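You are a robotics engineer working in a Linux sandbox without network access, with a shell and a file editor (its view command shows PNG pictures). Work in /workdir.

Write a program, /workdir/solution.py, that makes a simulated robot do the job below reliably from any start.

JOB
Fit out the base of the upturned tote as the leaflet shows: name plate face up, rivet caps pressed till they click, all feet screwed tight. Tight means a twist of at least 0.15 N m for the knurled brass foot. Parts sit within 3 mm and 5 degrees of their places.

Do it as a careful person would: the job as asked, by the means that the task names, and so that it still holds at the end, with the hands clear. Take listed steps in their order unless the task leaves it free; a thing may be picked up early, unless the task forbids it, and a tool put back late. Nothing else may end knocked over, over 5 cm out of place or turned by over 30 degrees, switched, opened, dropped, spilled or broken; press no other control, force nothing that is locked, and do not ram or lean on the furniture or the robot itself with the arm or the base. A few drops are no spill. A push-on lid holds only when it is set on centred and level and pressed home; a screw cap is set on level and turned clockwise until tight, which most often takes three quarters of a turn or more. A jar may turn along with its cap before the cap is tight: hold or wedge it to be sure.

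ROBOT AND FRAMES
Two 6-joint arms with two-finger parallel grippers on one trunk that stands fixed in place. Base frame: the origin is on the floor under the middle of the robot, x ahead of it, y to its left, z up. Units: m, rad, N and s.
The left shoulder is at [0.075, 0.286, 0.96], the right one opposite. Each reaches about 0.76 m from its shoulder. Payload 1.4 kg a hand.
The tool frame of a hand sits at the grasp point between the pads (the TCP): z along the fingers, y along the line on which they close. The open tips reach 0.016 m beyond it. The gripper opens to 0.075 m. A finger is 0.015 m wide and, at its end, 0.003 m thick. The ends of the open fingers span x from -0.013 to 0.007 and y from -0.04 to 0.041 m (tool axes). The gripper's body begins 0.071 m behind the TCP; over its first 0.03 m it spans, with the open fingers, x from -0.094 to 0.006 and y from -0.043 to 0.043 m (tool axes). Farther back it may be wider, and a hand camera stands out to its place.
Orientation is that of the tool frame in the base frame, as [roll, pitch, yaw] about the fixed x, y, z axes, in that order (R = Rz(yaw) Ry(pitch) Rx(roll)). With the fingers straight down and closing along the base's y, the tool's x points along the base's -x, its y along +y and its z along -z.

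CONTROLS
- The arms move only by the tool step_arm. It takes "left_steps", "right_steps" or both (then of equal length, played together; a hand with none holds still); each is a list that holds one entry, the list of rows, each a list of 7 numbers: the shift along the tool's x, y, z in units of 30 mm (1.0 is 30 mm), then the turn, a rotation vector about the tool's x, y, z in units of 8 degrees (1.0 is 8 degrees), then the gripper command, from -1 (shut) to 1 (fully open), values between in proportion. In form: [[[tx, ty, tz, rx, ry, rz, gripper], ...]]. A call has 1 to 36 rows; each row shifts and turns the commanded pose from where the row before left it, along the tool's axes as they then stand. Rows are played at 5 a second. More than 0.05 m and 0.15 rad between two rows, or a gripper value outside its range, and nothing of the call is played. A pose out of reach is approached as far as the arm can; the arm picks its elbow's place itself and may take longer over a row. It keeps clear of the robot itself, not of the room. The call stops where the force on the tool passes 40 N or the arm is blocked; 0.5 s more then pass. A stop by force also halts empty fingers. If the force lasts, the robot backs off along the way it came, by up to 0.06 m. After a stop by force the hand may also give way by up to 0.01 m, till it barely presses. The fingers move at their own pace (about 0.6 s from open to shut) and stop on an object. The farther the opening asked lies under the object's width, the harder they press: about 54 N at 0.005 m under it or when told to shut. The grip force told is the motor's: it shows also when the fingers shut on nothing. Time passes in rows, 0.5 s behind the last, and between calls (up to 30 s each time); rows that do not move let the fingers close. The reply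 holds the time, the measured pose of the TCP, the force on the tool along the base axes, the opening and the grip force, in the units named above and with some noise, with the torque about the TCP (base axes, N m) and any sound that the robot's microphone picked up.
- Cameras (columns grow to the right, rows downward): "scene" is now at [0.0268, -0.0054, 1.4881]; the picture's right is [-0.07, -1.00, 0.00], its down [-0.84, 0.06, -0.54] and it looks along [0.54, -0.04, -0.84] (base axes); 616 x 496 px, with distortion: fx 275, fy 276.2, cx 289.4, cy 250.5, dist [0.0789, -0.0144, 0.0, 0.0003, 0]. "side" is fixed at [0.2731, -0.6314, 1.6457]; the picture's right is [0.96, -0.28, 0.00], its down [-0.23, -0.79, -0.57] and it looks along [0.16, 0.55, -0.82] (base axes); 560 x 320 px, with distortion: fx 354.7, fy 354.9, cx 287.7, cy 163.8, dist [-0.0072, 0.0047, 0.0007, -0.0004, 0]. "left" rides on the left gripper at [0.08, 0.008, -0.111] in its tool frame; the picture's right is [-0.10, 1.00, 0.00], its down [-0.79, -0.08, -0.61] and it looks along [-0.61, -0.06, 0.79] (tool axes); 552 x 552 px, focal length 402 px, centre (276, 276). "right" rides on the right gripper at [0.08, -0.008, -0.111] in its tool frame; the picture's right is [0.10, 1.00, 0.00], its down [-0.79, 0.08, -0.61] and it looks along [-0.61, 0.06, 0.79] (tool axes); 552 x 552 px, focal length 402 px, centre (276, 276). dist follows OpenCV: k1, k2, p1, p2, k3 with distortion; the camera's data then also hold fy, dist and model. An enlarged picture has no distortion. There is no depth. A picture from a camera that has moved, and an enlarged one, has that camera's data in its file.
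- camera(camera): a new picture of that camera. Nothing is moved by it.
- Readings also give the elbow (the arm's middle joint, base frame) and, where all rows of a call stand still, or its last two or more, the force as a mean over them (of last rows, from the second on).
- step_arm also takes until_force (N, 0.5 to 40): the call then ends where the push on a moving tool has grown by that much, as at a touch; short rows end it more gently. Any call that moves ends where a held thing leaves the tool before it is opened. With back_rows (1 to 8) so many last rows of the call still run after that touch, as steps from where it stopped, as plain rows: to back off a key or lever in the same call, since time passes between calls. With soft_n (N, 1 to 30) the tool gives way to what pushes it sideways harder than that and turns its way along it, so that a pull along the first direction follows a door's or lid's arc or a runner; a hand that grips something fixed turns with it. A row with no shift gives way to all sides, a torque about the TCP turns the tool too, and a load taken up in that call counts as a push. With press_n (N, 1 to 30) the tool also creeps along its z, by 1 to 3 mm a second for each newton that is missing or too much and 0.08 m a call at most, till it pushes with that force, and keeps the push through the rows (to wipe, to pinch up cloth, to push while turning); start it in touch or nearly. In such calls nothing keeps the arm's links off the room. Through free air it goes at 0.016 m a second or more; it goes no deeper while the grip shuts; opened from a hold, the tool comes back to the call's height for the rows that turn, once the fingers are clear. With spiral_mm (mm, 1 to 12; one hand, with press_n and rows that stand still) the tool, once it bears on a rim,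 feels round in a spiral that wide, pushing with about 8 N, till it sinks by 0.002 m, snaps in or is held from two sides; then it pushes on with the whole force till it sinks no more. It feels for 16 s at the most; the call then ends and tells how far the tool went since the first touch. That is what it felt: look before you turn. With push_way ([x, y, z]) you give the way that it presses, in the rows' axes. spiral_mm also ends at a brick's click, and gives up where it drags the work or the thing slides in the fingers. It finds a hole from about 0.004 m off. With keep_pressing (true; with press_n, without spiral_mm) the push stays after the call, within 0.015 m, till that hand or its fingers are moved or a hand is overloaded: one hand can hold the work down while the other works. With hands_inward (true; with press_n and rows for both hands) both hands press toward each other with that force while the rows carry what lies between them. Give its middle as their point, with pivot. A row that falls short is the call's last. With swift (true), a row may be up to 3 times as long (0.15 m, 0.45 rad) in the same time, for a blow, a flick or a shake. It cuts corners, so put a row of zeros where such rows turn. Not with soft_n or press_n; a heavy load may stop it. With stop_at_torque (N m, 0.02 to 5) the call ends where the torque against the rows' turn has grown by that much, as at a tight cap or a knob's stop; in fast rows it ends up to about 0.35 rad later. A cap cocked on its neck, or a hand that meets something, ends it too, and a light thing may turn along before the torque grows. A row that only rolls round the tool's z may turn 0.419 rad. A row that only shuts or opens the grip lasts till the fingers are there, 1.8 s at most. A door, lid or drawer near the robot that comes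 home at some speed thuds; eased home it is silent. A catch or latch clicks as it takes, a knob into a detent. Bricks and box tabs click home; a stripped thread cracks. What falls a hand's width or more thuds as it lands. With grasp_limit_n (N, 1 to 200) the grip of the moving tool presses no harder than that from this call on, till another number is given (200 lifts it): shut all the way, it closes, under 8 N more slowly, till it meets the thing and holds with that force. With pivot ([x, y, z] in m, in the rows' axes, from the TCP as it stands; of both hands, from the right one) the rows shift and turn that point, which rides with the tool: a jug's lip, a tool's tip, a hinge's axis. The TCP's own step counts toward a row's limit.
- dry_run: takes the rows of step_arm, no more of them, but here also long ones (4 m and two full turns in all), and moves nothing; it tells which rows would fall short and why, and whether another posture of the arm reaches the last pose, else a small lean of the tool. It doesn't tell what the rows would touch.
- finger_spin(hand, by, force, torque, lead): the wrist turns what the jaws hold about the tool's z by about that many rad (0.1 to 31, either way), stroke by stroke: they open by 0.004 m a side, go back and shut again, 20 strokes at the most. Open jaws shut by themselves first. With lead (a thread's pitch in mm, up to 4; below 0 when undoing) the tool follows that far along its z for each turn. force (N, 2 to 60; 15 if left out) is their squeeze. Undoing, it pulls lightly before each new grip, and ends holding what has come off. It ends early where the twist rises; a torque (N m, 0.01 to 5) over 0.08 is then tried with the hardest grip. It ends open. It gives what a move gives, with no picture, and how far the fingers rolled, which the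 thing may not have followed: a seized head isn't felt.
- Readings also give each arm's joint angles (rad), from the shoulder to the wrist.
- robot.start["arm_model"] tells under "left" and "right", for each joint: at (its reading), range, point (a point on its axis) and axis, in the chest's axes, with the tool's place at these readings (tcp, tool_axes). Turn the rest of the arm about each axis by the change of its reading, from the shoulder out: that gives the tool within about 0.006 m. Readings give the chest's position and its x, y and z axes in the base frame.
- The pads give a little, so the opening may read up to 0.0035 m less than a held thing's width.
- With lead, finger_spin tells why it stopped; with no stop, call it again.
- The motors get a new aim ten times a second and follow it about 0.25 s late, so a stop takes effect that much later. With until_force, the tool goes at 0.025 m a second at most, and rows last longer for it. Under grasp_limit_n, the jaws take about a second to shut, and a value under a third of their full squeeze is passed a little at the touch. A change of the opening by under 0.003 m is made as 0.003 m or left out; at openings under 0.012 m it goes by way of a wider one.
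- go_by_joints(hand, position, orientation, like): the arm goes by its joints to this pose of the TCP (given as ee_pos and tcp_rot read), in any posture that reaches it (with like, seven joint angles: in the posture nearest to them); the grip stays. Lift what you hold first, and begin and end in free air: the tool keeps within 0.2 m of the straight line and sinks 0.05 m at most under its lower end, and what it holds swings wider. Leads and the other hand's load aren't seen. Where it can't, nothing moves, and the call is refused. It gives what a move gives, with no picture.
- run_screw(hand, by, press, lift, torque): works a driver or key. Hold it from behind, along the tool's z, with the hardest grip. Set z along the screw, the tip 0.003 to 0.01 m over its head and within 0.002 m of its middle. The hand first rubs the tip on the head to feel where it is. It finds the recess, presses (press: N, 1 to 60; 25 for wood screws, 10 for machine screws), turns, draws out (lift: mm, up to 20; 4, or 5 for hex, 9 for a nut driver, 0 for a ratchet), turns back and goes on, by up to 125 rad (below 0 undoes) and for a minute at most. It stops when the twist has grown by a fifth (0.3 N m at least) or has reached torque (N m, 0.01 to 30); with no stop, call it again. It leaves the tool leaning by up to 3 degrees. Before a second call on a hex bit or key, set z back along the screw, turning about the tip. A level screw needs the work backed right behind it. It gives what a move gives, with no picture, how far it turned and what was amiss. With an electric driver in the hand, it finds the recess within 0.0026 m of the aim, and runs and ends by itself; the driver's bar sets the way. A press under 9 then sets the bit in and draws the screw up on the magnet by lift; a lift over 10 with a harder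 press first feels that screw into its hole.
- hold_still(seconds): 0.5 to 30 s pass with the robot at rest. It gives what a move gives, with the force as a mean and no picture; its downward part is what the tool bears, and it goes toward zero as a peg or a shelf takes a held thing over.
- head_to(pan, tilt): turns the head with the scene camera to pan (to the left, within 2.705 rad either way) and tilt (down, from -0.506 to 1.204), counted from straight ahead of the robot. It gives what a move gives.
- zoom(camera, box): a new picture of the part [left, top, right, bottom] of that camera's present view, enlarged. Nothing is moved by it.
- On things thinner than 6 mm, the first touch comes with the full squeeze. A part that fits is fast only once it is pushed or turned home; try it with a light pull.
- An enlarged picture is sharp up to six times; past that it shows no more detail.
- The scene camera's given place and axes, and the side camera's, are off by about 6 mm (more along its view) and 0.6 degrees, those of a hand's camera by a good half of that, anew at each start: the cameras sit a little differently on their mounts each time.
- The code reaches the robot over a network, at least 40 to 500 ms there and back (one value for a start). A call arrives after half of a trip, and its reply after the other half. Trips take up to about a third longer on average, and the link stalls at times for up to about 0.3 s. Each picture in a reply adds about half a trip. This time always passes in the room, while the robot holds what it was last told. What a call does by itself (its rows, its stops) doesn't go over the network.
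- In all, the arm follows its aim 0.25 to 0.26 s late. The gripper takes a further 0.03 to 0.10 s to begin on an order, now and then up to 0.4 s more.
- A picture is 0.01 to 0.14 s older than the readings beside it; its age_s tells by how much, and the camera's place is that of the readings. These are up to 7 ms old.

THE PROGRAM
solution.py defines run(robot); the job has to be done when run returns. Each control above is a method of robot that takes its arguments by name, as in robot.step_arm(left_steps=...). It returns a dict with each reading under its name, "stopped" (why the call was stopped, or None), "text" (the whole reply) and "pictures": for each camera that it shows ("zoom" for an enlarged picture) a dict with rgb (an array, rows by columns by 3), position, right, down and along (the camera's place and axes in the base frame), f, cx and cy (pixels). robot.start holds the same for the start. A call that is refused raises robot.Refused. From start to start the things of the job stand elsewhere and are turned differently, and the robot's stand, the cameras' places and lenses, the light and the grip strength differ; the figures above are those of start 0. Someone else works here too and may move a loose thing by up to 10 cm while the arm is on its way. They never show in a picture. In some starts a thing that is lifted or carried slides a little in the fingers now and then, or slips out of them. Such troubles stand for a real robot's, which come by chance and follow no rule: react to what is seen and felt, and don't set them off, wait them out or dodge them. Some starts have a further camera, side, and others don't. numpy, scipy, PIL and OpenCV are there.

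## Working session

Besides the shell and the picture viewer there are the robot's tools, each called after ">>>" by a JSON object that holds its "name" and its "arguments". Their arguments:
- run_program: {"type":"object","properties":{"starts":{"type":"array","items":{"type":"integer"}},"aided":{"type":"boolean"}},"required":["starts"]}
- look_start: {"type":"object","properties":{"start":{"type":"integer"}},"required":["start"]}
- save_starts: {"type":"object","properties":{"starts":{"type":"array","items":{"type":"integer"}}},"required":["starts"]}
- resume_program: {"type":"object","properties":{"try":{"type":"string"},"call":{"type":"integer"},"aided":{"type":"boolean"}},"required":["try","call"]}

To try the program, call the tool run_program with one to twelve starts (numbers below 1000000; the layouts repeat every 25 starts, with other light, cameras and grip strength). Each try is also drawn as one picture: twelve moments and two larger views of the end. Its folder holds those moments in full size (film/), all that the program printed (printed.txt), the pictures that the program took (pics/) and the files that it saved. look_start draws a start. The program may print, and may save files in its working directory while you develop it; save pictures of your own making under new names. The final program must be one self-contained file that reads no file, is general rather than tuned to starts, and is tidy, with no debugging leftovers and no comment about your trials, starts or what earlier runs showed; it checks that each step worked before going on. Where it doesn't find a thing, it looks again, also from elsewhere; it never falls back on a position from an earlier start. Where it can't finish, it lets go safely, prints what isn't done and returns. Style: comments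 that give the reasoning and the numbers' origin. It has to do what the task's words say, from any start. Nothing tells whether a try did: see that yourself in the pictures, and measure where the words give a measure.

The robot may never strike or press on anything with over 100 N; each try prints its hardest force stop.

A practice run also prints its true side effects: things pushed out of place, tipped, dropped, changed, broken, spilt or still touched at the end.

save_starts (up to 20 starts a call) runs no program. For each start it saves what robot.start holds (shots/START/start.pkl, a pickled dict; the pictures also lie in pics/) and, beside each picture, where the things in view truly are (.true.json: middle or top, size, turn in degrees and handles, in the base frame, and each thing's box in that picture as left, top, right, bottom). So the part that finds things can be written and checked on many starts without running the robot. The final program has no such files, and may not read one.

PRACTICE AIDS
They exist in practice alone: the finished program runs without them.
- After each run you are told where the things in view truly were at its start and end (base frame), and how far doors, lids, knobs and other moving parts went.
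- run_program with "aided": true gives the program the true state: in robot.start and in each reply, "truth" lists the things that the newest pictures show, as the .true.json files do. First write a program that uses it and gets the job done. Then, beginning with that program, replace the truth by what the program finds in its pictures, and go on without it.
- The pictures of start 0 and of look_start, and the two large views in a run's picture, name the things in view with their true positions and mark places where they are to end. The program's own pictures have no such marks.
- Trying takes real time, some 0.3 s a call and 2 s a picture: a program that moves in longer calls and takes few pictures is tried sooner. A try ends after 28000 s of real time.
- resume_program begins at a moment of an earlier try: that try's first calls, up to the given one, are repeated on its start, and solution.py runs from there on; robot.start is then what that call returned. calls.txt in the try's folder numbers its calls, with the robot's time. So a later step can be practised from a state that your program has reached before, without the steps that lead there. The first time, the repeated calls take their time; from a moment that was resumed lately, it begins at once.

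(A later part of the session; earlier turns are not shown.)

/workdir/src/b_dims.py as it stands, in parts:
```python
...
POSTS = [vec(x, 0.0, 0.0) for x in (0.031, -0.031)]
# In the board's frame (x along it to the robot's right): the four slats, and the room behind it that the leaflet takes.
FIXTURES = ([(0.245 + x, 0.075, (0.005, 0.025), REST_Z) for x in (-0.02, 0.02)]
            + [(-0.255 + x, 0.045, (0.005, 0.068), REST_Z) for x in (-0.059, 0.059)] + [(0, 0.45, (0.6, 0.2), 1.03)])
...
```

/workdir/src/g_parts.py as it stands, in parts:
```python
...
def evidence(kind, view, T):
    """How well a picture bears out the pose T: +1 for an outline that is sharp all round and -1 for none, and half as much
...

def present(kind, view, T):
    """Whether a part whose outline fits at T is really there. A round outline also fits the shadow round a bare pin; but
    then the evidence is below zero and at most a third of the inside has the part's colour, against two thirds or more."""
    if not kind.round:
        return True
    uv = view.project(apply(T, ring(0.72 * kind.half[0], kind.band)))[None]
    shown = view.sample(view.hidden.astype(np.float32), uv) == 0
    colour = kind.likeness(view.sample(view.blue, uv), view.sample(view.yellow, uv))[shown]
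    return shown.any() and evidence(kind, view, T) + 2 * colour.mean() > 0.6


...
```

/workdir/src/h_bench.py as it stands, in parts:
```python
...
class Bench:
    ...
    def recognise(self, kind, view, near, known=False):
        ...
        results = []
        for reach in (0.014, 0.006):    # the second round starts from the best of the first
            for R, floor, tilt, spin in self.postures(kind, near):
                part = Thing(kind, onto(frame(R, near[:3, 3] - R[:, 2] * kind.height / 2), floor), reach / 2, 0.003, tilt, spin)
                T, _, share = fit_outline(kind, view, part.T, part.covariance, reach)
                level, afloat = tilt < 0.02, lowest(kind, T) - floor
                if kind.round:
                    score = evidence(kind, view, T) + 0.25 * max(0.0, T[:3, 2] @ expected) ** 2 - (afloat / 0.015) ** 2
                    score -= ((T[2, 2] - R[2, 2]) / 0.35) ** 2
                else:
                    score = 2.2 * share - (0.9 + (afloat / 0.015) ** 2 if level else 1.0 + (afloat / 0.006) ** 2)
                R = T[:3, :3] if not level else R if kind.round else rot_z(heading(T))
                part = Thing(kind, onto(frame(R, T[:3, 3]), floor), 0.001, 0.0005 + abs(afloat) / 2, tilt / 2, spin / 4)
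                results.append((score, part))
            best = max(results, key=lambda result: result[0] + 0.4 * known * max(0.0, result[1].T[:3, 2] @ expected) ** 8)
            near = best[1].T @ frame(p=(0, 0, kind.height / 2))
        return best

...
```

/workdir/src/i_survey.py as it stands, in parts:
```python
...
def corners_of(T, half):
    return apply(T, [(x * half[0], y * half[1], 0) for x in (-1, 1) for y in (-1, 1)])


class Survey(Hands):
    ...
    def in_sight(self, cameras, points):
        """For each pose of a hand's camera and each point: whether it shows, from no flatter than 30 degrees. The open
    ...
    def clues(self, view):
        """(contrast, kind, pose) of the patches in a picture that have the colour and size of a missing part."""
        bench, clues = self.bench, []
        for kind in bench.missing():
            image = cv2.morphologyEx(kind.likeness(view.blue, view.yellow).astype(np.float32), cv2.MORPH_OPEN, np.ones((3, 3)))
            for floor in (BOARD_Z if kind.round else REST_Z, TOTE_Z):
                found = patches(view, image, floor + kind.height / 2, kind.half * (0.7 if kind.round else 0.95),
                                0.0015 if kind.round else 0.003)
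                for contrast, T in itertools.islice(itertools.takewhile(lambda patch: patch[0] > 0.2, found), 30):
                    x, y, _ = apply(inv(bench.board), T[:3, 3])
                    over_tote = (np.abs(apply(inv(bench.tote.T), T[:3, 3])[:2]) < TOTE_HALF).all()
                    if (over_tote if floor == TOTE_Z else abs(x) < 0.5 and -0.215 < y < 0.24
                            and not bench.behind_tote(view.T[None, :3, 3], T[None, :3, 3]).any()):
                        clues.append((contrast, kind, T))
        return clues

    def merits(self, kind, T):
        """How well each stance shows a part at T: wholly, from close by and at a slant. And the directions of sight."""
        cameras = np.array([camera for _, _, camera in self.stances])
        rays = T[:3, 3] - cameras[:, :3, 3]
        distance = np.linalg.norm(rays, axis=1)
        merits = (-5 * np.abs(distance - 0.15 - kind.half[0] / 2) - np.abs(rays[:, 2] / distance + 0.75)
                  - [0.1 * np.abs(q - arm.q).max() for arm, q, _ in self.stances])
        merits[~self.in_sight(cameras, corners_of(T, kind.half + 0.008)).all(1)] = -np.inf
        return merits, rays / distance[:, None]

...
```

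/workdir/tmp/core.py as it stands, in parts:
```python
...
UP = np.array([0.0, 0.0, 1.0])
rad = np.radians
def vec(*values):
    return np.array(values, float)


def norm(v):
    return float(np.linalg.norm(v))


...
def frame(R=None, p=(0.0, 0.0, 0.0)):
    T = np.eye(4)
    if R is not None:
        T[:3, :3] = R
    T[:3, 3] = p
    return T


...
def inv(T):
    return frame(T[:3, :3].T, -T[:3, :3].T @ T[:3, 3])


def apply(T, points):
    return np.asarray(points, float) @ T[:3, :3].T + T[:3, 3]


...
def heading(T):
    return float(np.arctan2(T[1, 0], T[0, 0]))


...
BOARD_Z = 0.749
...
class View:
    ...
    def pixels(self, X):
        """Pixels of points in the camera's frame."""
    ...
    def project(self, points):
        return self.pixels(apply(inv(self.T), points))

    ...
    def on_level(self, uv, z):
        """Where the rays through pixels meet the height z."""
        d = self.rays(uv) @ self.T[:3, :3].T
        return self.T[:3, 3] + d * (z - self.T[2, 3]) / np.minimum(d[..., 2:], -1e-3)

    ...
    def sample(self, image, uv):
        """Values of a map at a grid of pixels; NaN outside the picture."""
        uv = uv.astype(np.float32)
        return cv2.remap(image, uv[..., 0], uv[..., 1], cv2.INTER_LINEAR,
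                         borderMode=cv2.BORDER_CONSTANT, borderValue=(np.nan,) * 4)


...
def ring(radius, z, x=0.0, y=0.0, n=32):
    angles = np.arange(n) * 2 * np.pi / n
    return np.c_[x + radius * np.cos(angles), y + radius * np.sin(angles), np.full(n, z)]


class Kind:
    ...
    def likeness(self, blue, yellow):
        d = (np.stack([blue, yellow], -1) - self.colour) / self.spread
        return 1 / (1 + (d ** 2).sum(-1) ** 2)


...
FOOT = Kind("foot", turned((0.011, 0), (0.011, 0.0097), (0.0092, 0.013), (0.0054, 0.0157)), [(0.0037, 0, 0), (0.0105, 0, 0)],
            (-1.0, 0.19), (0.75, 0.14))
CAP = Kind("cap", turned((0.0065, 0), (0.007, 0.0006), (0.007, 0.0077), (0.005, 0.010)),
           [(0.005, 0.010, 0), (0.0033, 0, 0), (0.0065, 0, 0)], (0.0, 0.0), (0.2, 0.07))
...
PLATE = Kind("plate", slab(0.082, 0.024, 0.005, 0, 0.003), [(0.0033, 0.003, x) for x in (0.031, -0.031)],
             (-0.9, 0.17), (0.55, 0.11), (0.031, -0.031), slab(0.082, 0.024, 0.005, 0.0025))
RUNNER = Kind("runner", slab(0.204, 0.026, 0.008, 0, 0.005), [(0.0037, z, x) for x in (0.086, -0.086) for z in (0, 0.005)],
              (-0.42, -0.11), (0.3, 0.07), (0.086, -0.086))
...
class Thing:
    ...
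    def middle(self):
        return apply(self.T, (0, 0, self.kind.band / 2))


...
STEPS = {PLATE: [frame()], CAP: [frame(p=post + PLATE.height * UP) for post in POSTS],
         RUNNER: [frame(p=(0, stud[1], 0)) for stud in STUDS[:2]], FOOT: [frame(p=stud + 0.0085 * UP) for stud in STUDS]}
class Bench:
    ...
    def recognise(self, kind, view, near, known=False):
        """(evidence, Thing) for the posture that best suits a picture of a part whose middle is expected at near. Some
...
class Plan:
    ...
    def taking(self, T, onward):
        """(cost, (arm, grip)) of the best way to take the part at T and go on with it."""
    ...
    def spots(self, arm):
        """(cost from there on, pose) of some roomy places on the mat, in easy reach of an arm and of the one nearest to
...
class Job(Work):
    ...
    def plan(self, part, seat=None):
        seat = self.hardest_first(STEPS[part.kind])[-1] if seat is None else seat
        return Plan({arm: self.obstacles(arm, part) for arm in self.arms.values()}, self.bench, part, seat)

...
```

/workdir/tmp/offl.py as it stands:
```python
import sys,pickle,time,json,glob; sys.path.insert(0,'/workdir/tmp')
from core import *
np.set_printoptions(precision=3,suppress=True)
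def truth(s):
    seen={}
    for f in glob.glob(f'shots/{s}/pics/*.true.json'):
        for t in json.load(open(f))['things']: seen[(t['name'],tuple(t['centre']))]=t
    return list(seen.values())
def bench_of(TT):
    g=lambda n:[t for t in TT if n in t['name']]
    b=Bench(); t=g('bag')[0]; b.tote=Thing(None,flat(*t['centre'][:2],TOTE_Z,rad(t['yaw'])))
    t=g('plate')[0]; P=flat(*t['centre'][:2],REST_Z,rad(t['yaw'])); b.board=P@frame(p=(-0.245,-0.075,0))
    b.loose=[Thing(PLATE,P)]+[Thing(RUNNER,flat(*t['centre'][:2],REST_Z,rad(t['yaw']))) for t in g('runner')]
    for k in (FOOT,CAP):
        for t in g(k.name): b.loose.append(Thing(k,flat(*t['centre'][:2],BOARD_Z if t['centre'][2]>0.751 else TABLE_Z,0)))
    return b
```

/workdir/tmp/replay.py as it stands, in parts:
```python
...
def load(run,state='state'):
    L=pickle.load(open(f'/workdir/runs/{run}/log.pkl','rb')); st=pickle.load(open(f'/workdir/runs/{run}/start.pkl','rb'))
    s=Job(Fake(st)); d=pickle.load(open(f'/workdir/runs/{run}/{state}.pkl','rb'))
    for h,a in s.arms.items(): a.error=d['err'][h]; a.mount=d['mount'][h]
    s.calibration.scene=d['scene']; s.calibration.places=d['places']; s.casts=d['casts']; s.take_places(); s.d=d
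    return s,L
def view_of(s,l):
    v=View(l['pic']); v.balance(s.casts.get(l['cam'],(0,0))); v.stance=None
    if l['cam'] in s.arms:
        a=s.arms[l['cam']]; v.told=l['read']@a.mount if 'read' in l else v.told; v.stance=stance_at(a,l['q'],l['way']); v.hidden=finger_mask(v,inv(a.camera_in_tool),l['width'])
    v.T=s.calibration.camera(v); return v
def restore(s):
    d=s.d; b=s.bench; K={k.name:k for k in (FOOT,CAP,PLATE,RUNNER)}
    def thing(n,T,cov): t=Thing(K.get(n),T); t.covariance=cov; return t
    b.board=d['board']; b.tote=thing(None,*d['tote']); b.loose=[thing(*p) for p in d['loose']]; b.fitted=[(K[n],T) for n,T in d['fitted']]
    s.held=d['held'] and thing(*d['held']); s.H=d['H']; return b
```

View /workdir/tmp/o.png

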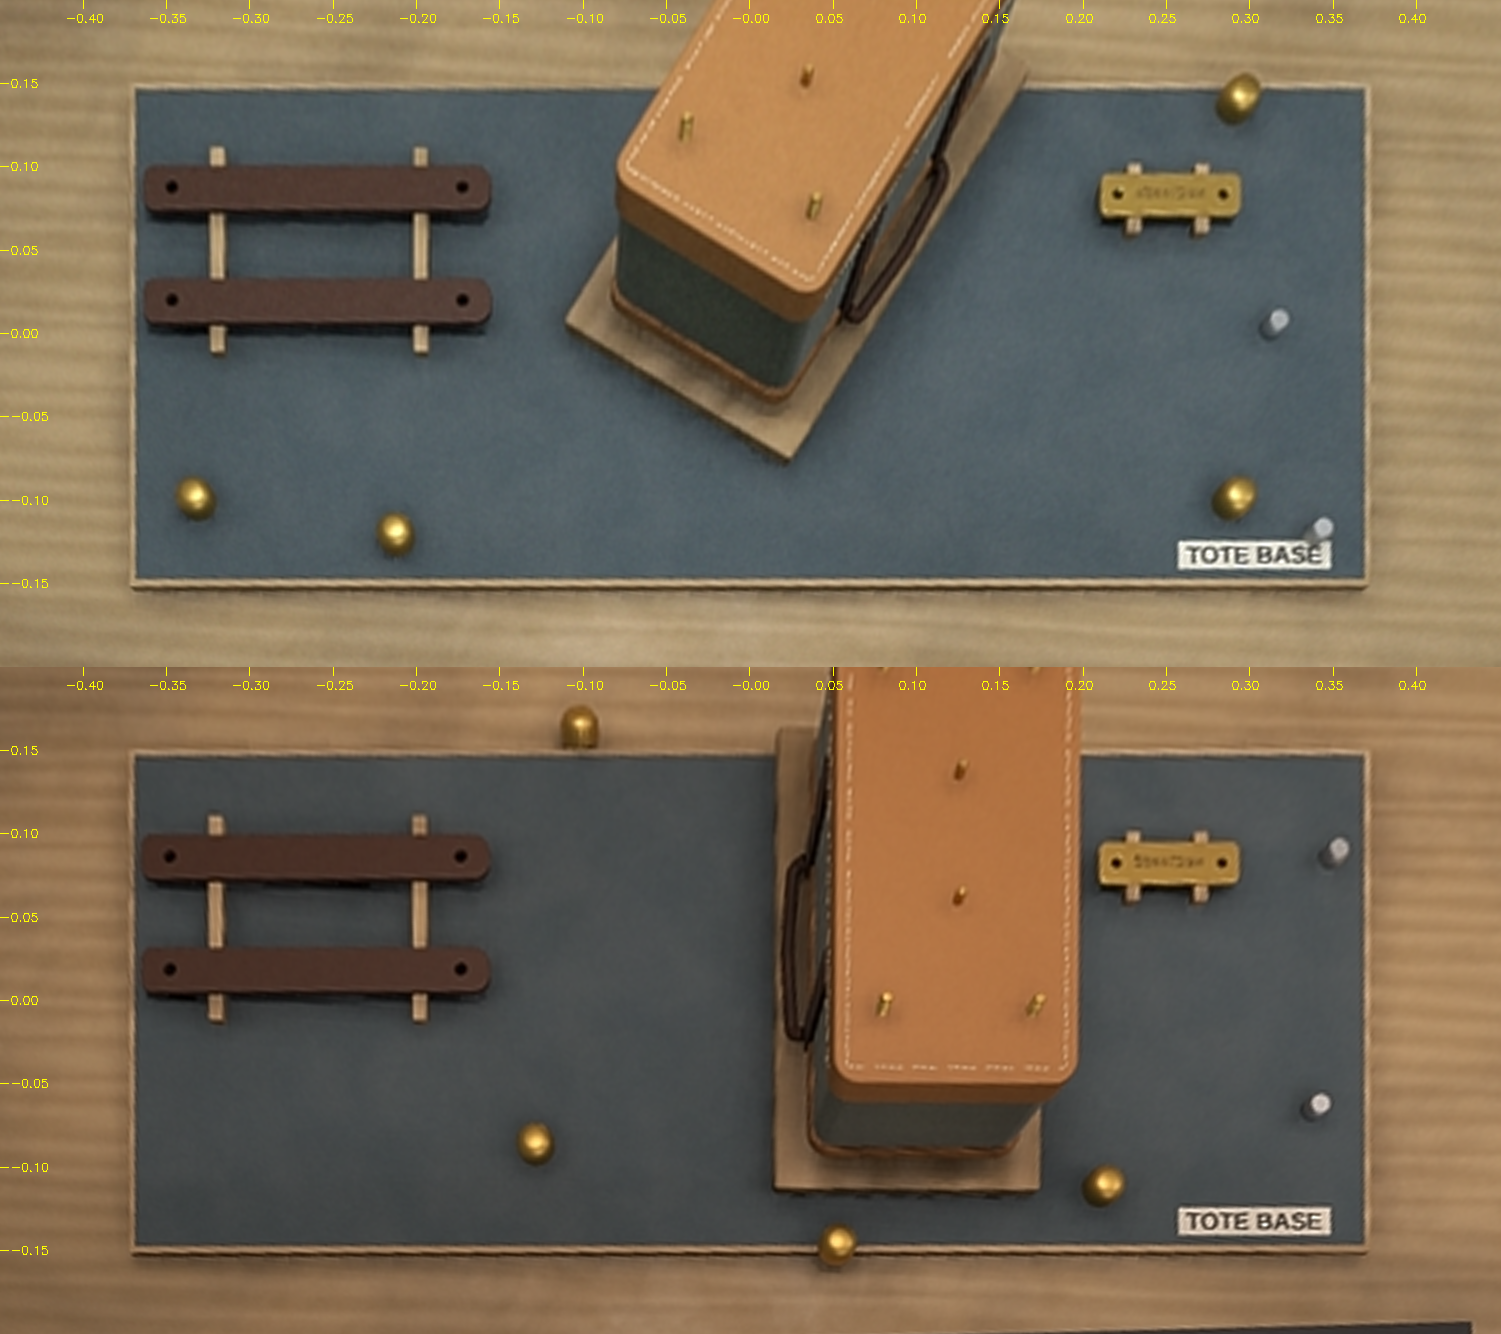

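```bash
cd /workdir && cat > tmp/col1.py <<'EOF'
import sys,re,glob; sys.path.insert(0,'/workdir/tmp')
from replay import *
K={k.name:k for k in (FOOT,CAP,PLATE,RUNNER)}
for run in sys.argv[1:]:
    try: s,L=load(run,'found')
    except Exception as e: print(run,'skip',e); continue
    restore(s); byn={l['n']:l for l in L}; out=[]
    for line in open(f'runs/{run}/printed.txt'):
        m=re.match(r'(\d+) inspect (cap|foot) (\w+) ([-\d.]+) \[(.*)\] (\d+)',line)
        if not m: continue
        n,kind,sc,p,tilt=int(m[1]),K[m[2]],float(m[4]),np.array(eval(m[5]))/1000,int(m[6])
        if n not in byn or sc<0.1: continue
        v=view_of(s,byn[n]); v.board=s.bench.board
        mid=p+UP*kind.height/2*np.cos(rad(tilt))
        sc2,t=s.bench.recognise(kind,v,frame(p=mid))
        X=apply(inv(v.T),apply(t.T,kind.height/2*UP))
        uv=v.pixels(X+np.vstack([ring(r*kind.half[0],0) for r in (0.3,0.6)]))[None]
        col=np.nanmean(kind.likeness(v.sample(v.blue,uv),v.sample(v.yellow,uv)))
        T=[t_ for t_ in s.d['all'] if kind.name in t_['name']]
        d=min(norm(apply(s.d['off'],t_['centre'])[:2]-t.middle[:2]) for t_ in T) if T else 9
        out.append(f"{kind.name[0]} {sc:.2f}/{sc2:.2f} c{col:.2f} t{tilt}{'' if d<0.012 else ' FALSE'}")
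    print(run,' | '.join(out))
EOF
python3 tmp/col1.py 039_start4 039_start10 042_start9 044_start0 045_start2 046_start1 047_start5 047_start3 048_start3 048_start8
```

```text
039_start4 f 1.11/1.21 c0.94 t0 | f 1.11/1.20 c0.99 t0 | c 1.30/1.18 c0.88 t0 | c 1.36/1.26 c0.90 t0 | f 1.72/1.67 c0.84 t180 | f 1.10/1.19 c0.96 t0 FALSE | f 1.11/1.21 c0.99 t0 | f 1.00/0.94 c0.99 t114 FALSE
039_start10 f 1.14/1.24 c0.99 t0 | f 1.13/1.23 c0.96 t0 | c 1.56/1.40 c0.94 t0 | c 1.80/1.36 c0.63 t180 | f 1.15/1.25 c0.99 t0 | f 1.09/1.19 c0.97 t0 | f 1.11/1.20 c0.97 t0 | c 1.94/1.44 c0.62 t180 | c 1.97/1.41 c0.64 t180
042_start9 f 1.08/1.18 c0.98 t0 | f 1.11/1.21 c0.95 t0 | c 1.49/1.36 c0.83 t0 | c 1.65/1.42 c0.61 t180 | f 1.10/1.20 c0.97 t0 | f 0.99/1.05 c0.97 t37 | c 0.40/0.74 c0.81 t114 FALSE | c 0.35/1.29 c0.86 t94 FALSE | c 1.78/1.29 c0.58 t180 FALSE | c 2.01/1.34 c0.84 t180 FALSE | c 0.96/1.20 c0.92 t180 FALSE | c 1.04/1.19 c0.92 t180 FALSE | c 1.01/1.15 c0.92 t180 FALSE
044_start0 f 1.15/1.15 c0.99 t0 | f 1.17/1.16 c0.99 t29 | f 1.25/1.25 c0.99 t0 | c 1.26/1.26 c0.93 t0 | f 1.62/1.62 c0.87 t180 | c 1.43/1.43 c0.90 t0 | f 1.13/1.13 c0.98 t0 | f 0.66/0.76 c0.98 t115 FALSE | f 1.58/1.58 c0.96 t116 FALSE
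045_start2 f 1.25/1.25 c0.97 t0 | f 1.18/1.18 c0.97 t0 | f 1.21/1.21 c0.96 t0 | c 0.25/0.25 cnan t0 | c 1.32/1.32 c0.99 t0 | f 1.15/1.19 c0.95 t0 | c 0.33/0.70 c1.00 t127 FALSE | c 0.45/0.48 c0.74 t180 FALSE | c 1.20/1.20 c0.98 t0 | f 1.25/1.23 c0.97 t0 FALSE | c 1.33/1.32 c0.97 t0
046_start1 f 1.20/1.20 c0.98 t0 | f 1.22/1.22 c0.98 t0 | c 0.92/0.93 c0.98 t0 | f 1.25/1.25 c0.99 t0 | c 1.10/1.11 c0.87 t0 | f 1.21/1.21 c0.93 t0
047_start5 f 1.21/1.22 c0.99 t0 | f 1.20/1.20 c0.99 t0 | f 1.03/1.02 c0.97 t0 | f 1.07/1.12 c0.99 t32 | c 1.54/1.54 c0.92 t0 | c 1.36/1.37 c0.95 t0
047_start3 c 0.67/0.67 c0.88 t0 | c 0.36/0.36 c0.99 t126 | c 1.43/1.43 c0.97 t0 | f 1.14/1.14 c0.96 t0 | f 1.16/1.16 c0.96 t0 | f 1.18/1.18 c0.96 t0 | f 0.86/0.79 c0.93 t0 | c 1.31/1.31 c0.93 t0 FALSE | f 1.18/1.18 c0.97 t0 | f 1.16/1.16 c0.97 t0 | f 1.17/1.16 c0.97 t0 | f 1.19/1.18 c0.97 t0 | f 1.16/1.16 c0.97 t0 | f 1.18/1.17 c0.97 t0 | f 1.19/1.19 c0.97 t0 | f 1.13/1.13 c0.97 t0 | f 1.19/1.19 c0.97 t0 | f 1.11/1.11 c0.97 t0
048_start3 c 1.45/1.46 c0.97 t0 | c 1.19/1.18 c0.93 t0 | f 1.14/1.14 c0.95 t0 | f 1.19/1.19 c0.97 t0 | f 1.23/1.23 c0.94 t0 | f 1.20/1.21 c0.96 t0
048_start8 f 1.23/1.23 c0.99 t0 | f 1.25/1.25 c0.92 t0 | f 1.17/1.17 c0.99 t0 | f 1.25/1.25 c0.98 t0 | c 0.25/0.25 cnan t0 FALSE | c 0.32/0.28 c0.11 t128 FALSE | c 0.14/0.26 c0.17 t126 FALSE | c 0.27/0.11 c0.15 t91 FALSE | c 0.48/0.52 c0.97 t127 FALSE | c 0.36/0.43 c0.98 t127 FALSE | c 0.98/0.98 c0.92 t0 | c 0.41/0.41 c0.98 t127 FALSE | c 0.39/0.32 c0.98 t126 FALSE | c 0.52/0.51 c0.12 t89 FALSE | c 0.38/0.63 c0.14 t127 FALSE | c 0.63/0.64 c0.06 t129 FALSE | c 0.22/0.16 c0.17 t123 FALSE/workdir/tmp/col1.py:18: RuntimeWarning: Mean of empty slice
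  col=np.nanmean(kind.likeness(v.sample(v.blue,uv),v.sample(v.yellow,uv)))
```

```bash
cd /workdir && cat > tmp/col2.py <<'EOF'
import sys,re,glob; sys.path.insert(0,'/workdir/tmp')
from replay import *
import warnings; warnings.simplefilter('ignore')
K={k.name:k for k in (FOOT,CAP,PLATE,RUNNER)}
for run in sys.argv[1:]:
    s,L=load(run,'found')
    restore(s); byn={l['n']:l for l in L}; out=[]
    for line in open(f'runs/{run}/printed.txt'):
        m=re.match(r'(\d+) spot (cap|foot) ([-\d.]+) \[(.*)\] (\d+)',line)
        if not m: continue
        n,kind,sc,tilt=int(m[1]),K[m[2]],float(m[3]),int(m[5])
        if n not in byn or sc<0.4: continue
        l=byn[n]; v=view_of(s,l); v.T=l['T']; v.board=s.bench.board
        h,w=v.light.shape
        mid=v.on_level(vec(w/2,h/2),BOARD_Z+kind.height/2)
        sc2,t=s.bench.recognise(kind,v,frame(p=mid))
        X=apply(inv(v.T),apply(t.T,kind.height/2*UP))
        uv=v.pixels(X+np.vstack([ring(r*kind.half[0],0) for r in (0.3,0.6)]))[None]
        col=np.nanmean(kind.likeness(v.sample(v.blue,uv),v.sample(v.yellow,uv)))
        uv=v.project(apply(t.T,ring(0.72*kind.half[0],kind.band)))[None]
        col2=np.nanmean(kind.likeness(v.sample(v.blue,uv),v.sample(v.yellow,uv)))
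        if kind is CAP or col<0.8 or col2<0.8: out.append(f"{kind.name[0]} {sc:.1f}/{sc2:.1f} c{col:.2f}/{col2:.2f} t{tilt}")
    print(run,' | '.join(out))
EOF
python3 tmp/col2.py 039_start4 039_start10 042_start9 044_start0 045_start2 046_start1 047_start5 047_start3 048_start3 048_start8
```

```text
039_start4 c 1.2/1.3 c0.89/0.88 t0 | c 1.5/1.4 c0.97/0.99 t0 | f 1.4/1.4 c0.80/1.00 t89 | f 1.3/1.3 c0.67/0.48 t180
039_start10 c 1.5/1.4 c0.94/0.93 t0 | c 0.9/1.1 c0.97/0.97 t180 | c 1.2/1.3 c0.93/0.91 t180 | c 1.1/0.8 c0.95/0.97 t180 | c 1.2/1.0 c0.60/0.65 t97 | c 1.6/1.4 c0.80/0.92 t0 | c 1.4/1.4 c0.87/0.89 t0
042_start9 c 1.1/1.0 c0.92/0.89 t0 | c 1.6/1.4 c0.74/0.44 t180 | c 1.7/1.4 c0.61/0.36 t180 | c 1.5/1.5 c0.95/0.96 t180 | c 1.5/1.5 c0.95/0.95 t180 | c 0.9/1.1 c0.95/0.95 t180 | c 0.6/0.9 c0.64/0.58 t93 | c 0.7/1.1 c0.93/0.94 t180 | c 0.5/1.1 c0.52/0.33 t92 | c 0.9/1.3 c0.95/0.96 t180 | c 0.4/0.6 c0.89/0.96 t91 | c 0.5/0.9 c0.96/0.95 t0 | c 1.0/1.3 c0.95/0.95 t180 | c 0.5/0.6 c0.92/0.96 t89 | c 0.9/1.2 c0.95/0.95 t180 | c 1.1/1.4 c0.96/0.96 t180 | c 0.6/0.9 c0.91/0.93 t0 | c 1.2/1.3 c0.89/0.65 t180 | c 1.0/1.2 c0.93/0.94 t180 | c 0.6/0.7 c0.55/0.21 t88 | c 0.9/0.9 c0.95/0.97 t87 | c 0.9/0.8 c0.95/0.96 t86 | c 1.3/1.1 c0.53/0.80 t0 | c 1.5/1.4 c0.91/0.81 t0
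044_start0 c 1.4/1.4 c0.87/0.95 t0 | c 1.4/1.4 c0.92/0.89 t0 | f 1.6/-0.2 c0.20/0.20 t180
045_start2 c 1.5/1.5 c0.96/0.89 t0 | c 1.3/1.3 c0.97/0.99 t0 | c 1.3/1.3 c0.95/0.97 t0
046_start1 c 1.5/1.5 c0.93/0.90 t0 | c 1.3/1.3 c0.95/0.99 t0 | c 0.6/0.5 c0.67/0.97 t0 | c 1.3/1.3 c0.93/0.92 t0
047_start5 c 1.4/1.4 c0.89/0.87 t0 | c 1.4/1.5 c0.94/0.93 t0
047_start3 c 1.2/1.2 c0.95/0.94 t0 | c 1.4/1.4 c0.88/0.88 t0 | c 1.6/1.6 c0.96/0.90 t0 | f 0.4/0.4 c0.82/0.66 t36 | f 0.4/0.3 c0.85/0.67 t0 | f 0.5/0.5 c0.79/0.64 t0
048_start3 c 1.2/1.2 c0.94/0.97 t0 | c 1.2/1.2 c0.92/0.93 t0 | c 1.6/1.6 c0.96/0.89 t0 | c 1.2/1.3 c0.88/0.89 t0
048_start8 c 1.7/1.7 c0.95/0.83 t0
```

```bash
cd /workdir && cp -r src src_bak7 && python3 - <<'EOF'
import re
def sub(f,a,b,n=1):
    s=open(f).read(); assert s.count(a)==n,(f,a,s.count(a)); open(f,'w').write(s.replace(a,b))
sub('src/g_parts.py','''def present(kind, view, T):
    """Whether a part whose outline fits at T is really there. A round outline also fits the shadow round a bare pin; but
    then the evidence is below zero and at most a third of the inside has the part's colour, against two thirds or more."""
    if not kind.round:
        return True
    uv = view.project(apply(T, ring(0.72 * kind.half[0], kind.band)))[None]
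    shown = view.sample(view.hidden.astype(np.float32), uv) == 0
    colour = kind.likeness(view.sample(view.blue, uv), view.sample(view.yellow, uv))[shown]
    return shown.any() and evidence(kind, view, T) + 2 * colour.mean() > 0.6
''','''def tinge(kind, view, points):
    """The share of the points that show in a part's colour; NaN if none of them shows at all."""
    uv = view.project(points)[None]
    shown = view.sample(view.hidden.astype(np.float32), uv) == 0
    return kind.likeness(view.sample(view.blue, uv), view.sample(view.yellow, uv))[shown].mean() if shown.any() else np.nan


def present(kind, view, T):
    """Whether a part whose outline fits at T is really there. A round outline also fits the shadow round a bare pin; but
    then the evidence is below zero and at most a third of the inside has the part's colour, against two thirds or more."""
    return not kind.round or evidence(kind, view, T) + 2 * tinge(kind, view, apply(T, ring(0.72 * kind.half[0], kind.band))) > 0.6
''')
sub('src/h_bench.py','''                    score -= ((T[2, 2] - R[2, 2]) / 0.35) ** 2
''','''                    # The end of a slat has the outline of a cap that lies on its shoulder, but not its colour.
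                    core = apply(T, (0, 0, kind.height / 2)) + ring(kind.half[0] / 2, 0) @ view.T[:3, :3].T
                    score -= ((T[2, 2] - R[2, 2]) / 0.35) ** 2 + 0.6 * (tinge(kind, view, core) < 0.3)
''')
sub('src/b_dims.py','''# In the board's frame (x along it to the robot's right): the four slats, and the room behind it that the leaflet takes.
''','''# In the board's frame (x along it to the robot's right): a white label on the mat; the four slats, and the room behind
# the board that the leaflet takes.
LABEL, LABEL_HALF = frame(p=(0.303, -0.133, 0)), vec(0.046, 0.008)
''')
sub('src/i_survey.py','''            image = cv2.morphologyEx(kind.likeness(view.blue, view.yellow).astype(np.float32), cv2.MORPH_OPEN, np.ones((3, 3)))
''','''            image = cv2.morphologyEx(kind.likeness(view.blue, view.yellow).astype(np.float32), cv2.MORPH_OPEN, np.ones((3, 3)))
            if kind is CAP:             # the label has a cap's colour, so it is blanked out and looked over if all else fails
                label = view.project(corners_of(bench.board @ LABEL, LABEL_HALF + 0.002))
                cv2.fillConvexPoly(image, cv2.convexHull(label.round().astype(np.int32)), 0)
                clues += [(0.33, CAP, bench.board @ LABEL @ frame(p=(x, 0, CAP.height / 2))) for x in (-0.036, -0.012, 0.012, 0.036)]
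''')
sub('src/i_survey.py','''        merits[~self.in_sight(cameras, corners_of(T, kind.half + 0.008)).all(1)] = -np.inf
''','''        for margin, worth in ((0.008, np.inf), (0.025, 0.4)):       # it may not lie quite where it is expected
            merits[~self.in_sight(cameras, corners_of(T, kind.half + margin)).all(1)] -= worth
''')
EOF
python3 tools/build.py dev/common.py dev/t16.py
cat > tmp/cl2.py <<'EOF'
import sys; sys.path.insert(0,'/workdir/tmp')
from replay import *
for run in sys.argv[1:]:
    s,L=load(run,'found'); b=restore(s); b.loose=[p for p in b.loose if p.kind is not CAP]
    T=[apply(s.d['off'],t['centre']) for t in s.d['all'] if 'cap' in t['name']]
    ls=[l for l in L if l['cam']=='scene' and l['box'] is not None]
    l=max(ls[:8],key=lambda l:(l['box'][2]-l['box'][0]))
    v=view_of(s,l); v.board=b.board
    C=sorted([c for c in s.clues(v) if c[1] is CAP],key=lambda c:-c[0])
    print(run,[(round(float(c),2),'T' if min(norm(P[:2,3]-t[:2]) for t in T)<0.01 else tuple(apply(inv(b.board),P[:3,3])[:2].round(2).tolist())) for c,k,P in C if c!=0.33][:7])
EOF
python3 tmp/cl2.py 039_start4 039_start10 042_start9 044_start0 045_start2 046_start1 047_start5 047_start3 048_start8
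```

```text
039_start4 [(0.42, 'T'), (0.26, (-0.32, 0.11))]
039_start10 [(0.6, 'T'), (0.58, 'T'), (0.21, (-0.32, 0.11))]
042_start9 [(0.57, 'T'), (0.4, (0.48, -0.13)), (0.33, (0.22, -0.21)), (0.24, (0.49, -0.11)), (0.24, (0.49, -0.1)), (0.24, (0.5, -0.09)), (0.2, (-0.36, 0.1))]
044_start0 [(0.62, 'T'), (0.44, 'T'), (0.29, (-0.36, 0.1)), (0.24, (-0.32, 0.11)), (0.2, (0.24, 0.06))]
045_start2 [(0.63, 'T'), (0.57, 'T')]
046_start1 [(0.59, 'T')]
047_start5 [(0.55, 'T'), (0.45, 'T'), (0.44, (0.49, -0.11)), (0.21, (-0.32, 0.11)), (0.2, (0.27, 0.1))]
047_start3 [(0.69, 'T'), (0.68, 'T')]
048_start8 [(0.57, 'T'), (0.48, 'T'), (0.24, (0.5, -0.1)), (0.23, (0.49, -0.13)), (0.22, (-0.32, 0.11)), (0.2, (0.48, -0.15))]
```

```bash
cd /workdir && cat tmp/pl1.py; cat > tmp/pl3.py <<'EOF'
import sys; sys.path.insert(0,'tmp')
from sim1 import *
import replay
j,L=replay.load('048_start3','cap1'); b=replay.restore(j); j.__class__=Sim
print('tote',b.tote.T[:2,3],np.degrees(heading(b.tote.T)),'board',b.board[:2,3],np.degrees(heading(b.board)))
for p in b.loose: print(p.kind.name,p.T[:2,3],apply(inv(b.board),p.T[:3,3])[:2])
for seat in STEPS[RUNNER]:
    for part in [p for p in b.loose if p.kind is RUNNER]:
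        t0=time.time(); plan=j.plan(part,seat); c=plan.taking(part.T,plan.seating)[0]; t1=time.time()
        c2=plan.taking(part.T,plan.going_on)[0]
        print((b.tote.T@seat)[:2,3],part.T[:2,3],round(c,2),round(t1-t0,1),'s; via',round(c2,2),round(time.time()-t1,1),'s',[(round(c,1),apply(inv(b.board),T[:3,3])[:2].round(2).tolist(),round(np.degrees(heading(inv(b.board)@T)))) for c,T in plan.spots(j.arms['left'])])
EOF
python3 tmp/pl3.py; grep -E "room|places|aside|walk" runs/048_start3/printed.txt | cut -c1-260
```

```text
import sys; sys.path.insert(0,'/workdir/tmp')
from replay import *
s,L=load('048_start3','cap1'); b=restore(s); s.note=print
print(b.tote.T[:3,3],np.degrees(heading(b.tote.T)))
for seat in s.hardest_first(STEPS[RUNNER]):
  print('seat',(b.tote.T@seat)[:3,3])
  for part in [p for p in b.loose if p.kind is RUNNER]:
    plan=s.plan(part,seat); print(' part',part.T[:3,3],np.degrees(heading(part.T)))
    for arm in s.arms.values():
        ok=[(own,grip,strain(arm,grip(part.T),opening(RUNNER),plan.boxes[arm])) for own,grip in grips(RUNNER,part.T)]
        ok=[o for o in ok if np.isfinite(o[2])]; print('  ',arm.hand,'grips',len(ok),min([o[0]+o[2] for o in ok],default=None))
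        if ok:
            c=[plan.seating(arm,squared(RUNNER,inv(g(part.T))@part.T))[0] for _,g,_ in ok]; print('   seatable',np.isfinite(c).sum())
            print('   spots',[(round(c,2),T[:2,3].round(2).tolist(),round(np.degrees(heading(T)))) for c,T in plan.spots(arm)])
            c=[plan.resting(arm,squared(RUNNER,inv(g(part.T))@part.T))[0] for _,g,_ in ok]; print('   restable',np.isfinite(c).sum())
tote [ 0.47  -0.061] -107.01903301347386 board [ 0.482 -0.014] -91.77780681020654
runner [0.568 0.241] [-0.258  0.078]
runner [0.503 0.242] [-0.256  0.013]
foot [0.379 0.085] [-0.096 -0.106]
foot [ 0.453 -0.336] [ 0.322 -0.019]
foot [ 0.614 -0.123] [0.105 0.135]
foot [0.395 0.172] [-0.184 -0.093]
[ 0.505 -0.072] [0.568 0.241] inf 7.2 s; via inf 7.3 s []
[ 0.505 -0.072] [0.503 0.242] inf 8.4 s; via inf 8.7 s []
[ 0.434 -0.05 ] [0.568 0.241] 0.97 2.5 s; via 0.97 2.5 s []
[ 0.434 -0.05 ] [0.503 0.242] 0.72 1.9 s; via 0.72 2.0 s []
114 places [40.0, 25.9, 25.5, 44.7, 26.2, 25.4, 44.4, 43.2, 43.8] [0.0, 0.4, 0.0, 10.0, 0.35]
114 places [40.0, 12.8, 12.8, 12.0, 11.8, 9.7, 11.0, 7.8, 8.4, 7.1, 10.6] [0.0, 0.4, 0.0, 1.3, 0.35]
114 room [-68.6, -68.6] 0
114 aside cap [359.0, -136.6, 749.0] 0.0 inf True
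137 aside foot [379.0, 84.8, 749.0] 0.0 0.0 False
137 aside foot [648.9, 3.4, 740.0] inf 1.3 False
137 aside foot [613.6, -122.9, 749.0] inf 0.35 False
137 walk [[-68.6, -68.6, 0.0], [-68.6, -68.6, 0.0]]
180 walk [[-4.9, -4.1, 0.0], [-29.9, -2.2, 0.0]]
207 walk [[-3.4, 0.1, 0.0], [-4.0, 0.2, 0.0]]
207 aside cap [528.0, -324.5, 749.0] 0.0 0.0 False
207 aside foot [379.0, 84.8, 749.0] 0.0 0.0 False
207 aside foot [453.1, -335.8, 749.0] 0.0 0.0 False
207 aside foot [648.9, 3.4, 740.0] 1.3 1.3 True
233 aside foot [613.6, -122.9, 749.0] 0.35 0.35 False
233 aside cap [384.0, -343.1, 749.0] 0.0 0.0 False
233 places [100.7, 5.1, 4.7, 6.1, 4.6, 4.6, 5.9, 4.7, 5.3] [0.0, 0.0, 0.0, 0.0, 0.35, 0.0, 0.0]
233 room [38.7, 42.6] -15
233 aside cap [528.0, -324.5, 749.0] 0.0 0.0 False
233 aside foot [379.0, 84.8, 749.0] 0.0 0.0 False
233 aside foot [453.1, -335.8, 749.0] 0.0 0.0 False
233 aside foot [613.6, -122.9, 749.0] 0.35 0.35 False
233 aside cap [384.0, -343.1, 749.0] 0.0 0.0 False
233 aside foot [394.9, 172.2, 749.0] 0.0 0.0 False
233 walk [[4.2, 48.2, 0.0], [73.2, 36.9, 0.0]]
273 walk [[-22.6, 10.4, 0.0], [8.9, 3.0, 0.0]]
302 walk [[5.2, 0.1, 0.0], [9.8, -1.2, 0.0]]
328 walk [[5.6, 0.8, 0.0], [4.5, 1.1, 0.0]]
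328 aside cap [528.0, -324.5, 749.0] 0.0 0.0 False
328 aside foot [379.0, 84.8, 749.0] 0.0 0.0 False
328 aside foot [453.1, -335.8, 749.0] 0.0 0.0 False
328 aside foot [613.6, -122.9, 749.0] 0.35 0.35 False
328 aside foot [394.9, 172.2, 749.0] 0.0 0.0 False
507 places [0.7, 5.9, 3.9, 6.9, 5.4, 3.8, 6.6, 5.5, 6.5, 6.1] [0.0, 0.0, 0.0, 0.35, 0.0]
507 room [0.0, 0.0] 0
507 aside foot [379.0, 84.8, 749.0] 0.0 0.0 False
507 aside foot [453.1, -335.8, 749.0] 0.0 0.0 False
507 aside foot [613.6, -122.9, 749.0] 0.35 0.35 False
507 aside foot [394.9, 172.2, 749.0] 0.0 0.0 False
511 places [0.7, 5.9, 3.9, 6.9, 5.4, 3.8, 6.6, 5.5, 6.5, 6.1] [0.0, 0.0, 0.0, 0.35, 0.0]
511 room [0.0, 0.0] 0
511 aside foot [379.0, 84.8, 749.0] 0.0 0.0 False
511 aside foot [453.1, -335.8, 749.0] 0.0 0.0 False
511 aside foot [613.6, -122.9, 749.0] 0.35 0.35 False
511 aside foot [394.9, 172.2, 749.0] 0.0 0.0 False
515 places [0.7, 5.9, 3.9, 6.9, 5.4, 3.8, 6.6, 5.5, 6.5, 6.1] [0.0, 0.0, 0.0, 0.35, 0.0]
515 room [0.0, 0.0] 0
515 aside foot [379.0, 84.8, 749.0] 0.0 0.0 False
515 aside foot [453.1, -335.8, 749.0] 0.0 0.0 False
515 aside foot [613.6, -122.9, 749.0] 0.35 0.35 False
515 aside foot [394.9, 172.2, 749.0] 0.0 0.0 False
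519 places [0.7, 5.9, 3.9, 6.9, 5.4, 3.8, 6.6, 5.5, 6.5, 6.1] [0.0, 0.0, 0.0, 0.35, 0.0]
519 room [0.0, 0.0] 0
519 aside foot [379.0, 84.8, 749.0] 0.0 0.0 False
519 aside foot [453.1, -335.8, 749.0] 0.0 0.0 False
519 aside foot [613.6, -122.9, 749.0] 0.35 0.35 False
519 aside foot [394.9, 172.2, 749.0] 0.0 0.0 False
523 places [0.7, 5.9, 3.9, 6.9, 5.4, 3.8, 6.6, 5.5, 6.5, 6.1] [0.0, 0.0, 0.0, 0.35, 0.0]
523 room [0.0, 0.0] 0
523 aside foot [379.0, 84.8, 749.0] 0.0 0.0 False
523 aside foot [453.1, -335.8, 749.0] 0.0 0.0 False
523 aside foot [613.6, -122.9, 749.0] 0.35 0.35 False
523 aside foot [394.9, 172.2, 749.0] 0.0 0.0 False
527 places [0.7, 5.9, 3.9, 6.9, 5.4, 3.8, 6.6, 5.5, 6.5, 6.1] [0.0, 0.0, 0.0, 0.35, 0.0]
527 room [0.0, 0.0] 0
527 aside foot [379.0, 84.8, 749.0] 0.0 0.0 False
527 aside foot [453.1, -335.8, 749.0] 0.0 0.0 False
527 aside foot [613.6, -122.9, 749.0] 0.35 0.35 False
527 aside foot [394.9, 172.2, 749.0] 0.0 0.0 False
531 places [0.7, 5.9, 3.9, 6.9, 5.4, 3.8, 6.6, 5.5, 6.5, 6.1] [0.0, 0.0, 0.0, 0.35, 0.0]
531 room [0.0, 0.0] 0
531 aside foot [379.0, 84.8, 749.0] 0.0 0.0 False
531 aside foot [453.1, -335.8, 749.0] 0.0 0.0 False
531 aside foot [613.6, -122.9, 749.0] 0.35 0.35 False
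531 aside foot [394.9, 172.2, 749.0] 0.0 0.0 False
535 places [0.7, 5.9, 3.9, 6.9, 5.4, 3.8, 6.6, 5.5, 6.5, 6.1] [0.0, 0.0, 0.0, 0.35, 0.0]
535 room [0.0, 0.0] 0
535 aside foot [379.0, 84.8, 749.0] 0.0 0.0 False
535 aside foot [453.1, -335.8, 749.0] 0.0 0.0 False
535 aside foot [613.6, -122.9, 749.0] 0.35 0.35 False
535 aside foot [394.9, 172.2, 749.0] 0.0 0.0 False
539 places [0.7, 5.9, 3.9, 6.9, 5.4, 3.8, 6.6, 5.5, 6.5, 6.1] [0.0, 0.0, 0.0, 0.35, 0.0]
539 room [0.0, 0.0] 0
539 aside foot [379.0, 84.8, 749.0] 0.0 0.0 False
539 aside foot [453.1, -335.8, 749.0] 0.0 0.0 False
539 aside foot [613.6, -122.9, 749.0] 0.35 0.35 False
539 aside foot [394.9, 172.2, 749.0] 0.0 0.0 False
543 places [0.7, 5.9, 3.9, 6.9, 5.4, 3.8, 6.6, 5.5, 6.5, 6.1] [0.0, 0.0, 0.0, 0.35, 0.0]
543 room [0.0, 0.0] 0
543 aside foot [379.0, 84.8, 749.0] 0.0 0.0 False
543 aside foot [453.1, -335.8, 749.0] 0.0 0.0 False
543 aside foot [613.6, -122.9, 749.0] 0.35 0.35 False
543 aside foot [394.9, 172.2, 749.0] 0.0 0.0 False
547 places [0.7, 5.9, 3.9, 6.9, 5.4, 3.8, 6.6, 5.5, 6.5, 6.1] [0.0, 0.0, 0.0, 0.35, 0.0]
547 room [0.0, 0.0] 0
547 aside foot [379.0, 84.8, 749.0] 0.0 0.0 False
547 aside foot [453.1, -335.8, 749.0] 0.0 0.0 False
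547 aside foot [613.6, -122.9, 749.0] 0.35 0.35 False
547 aside foot [394.9, 172.2, 749.0] 0.0 0.0 False
```

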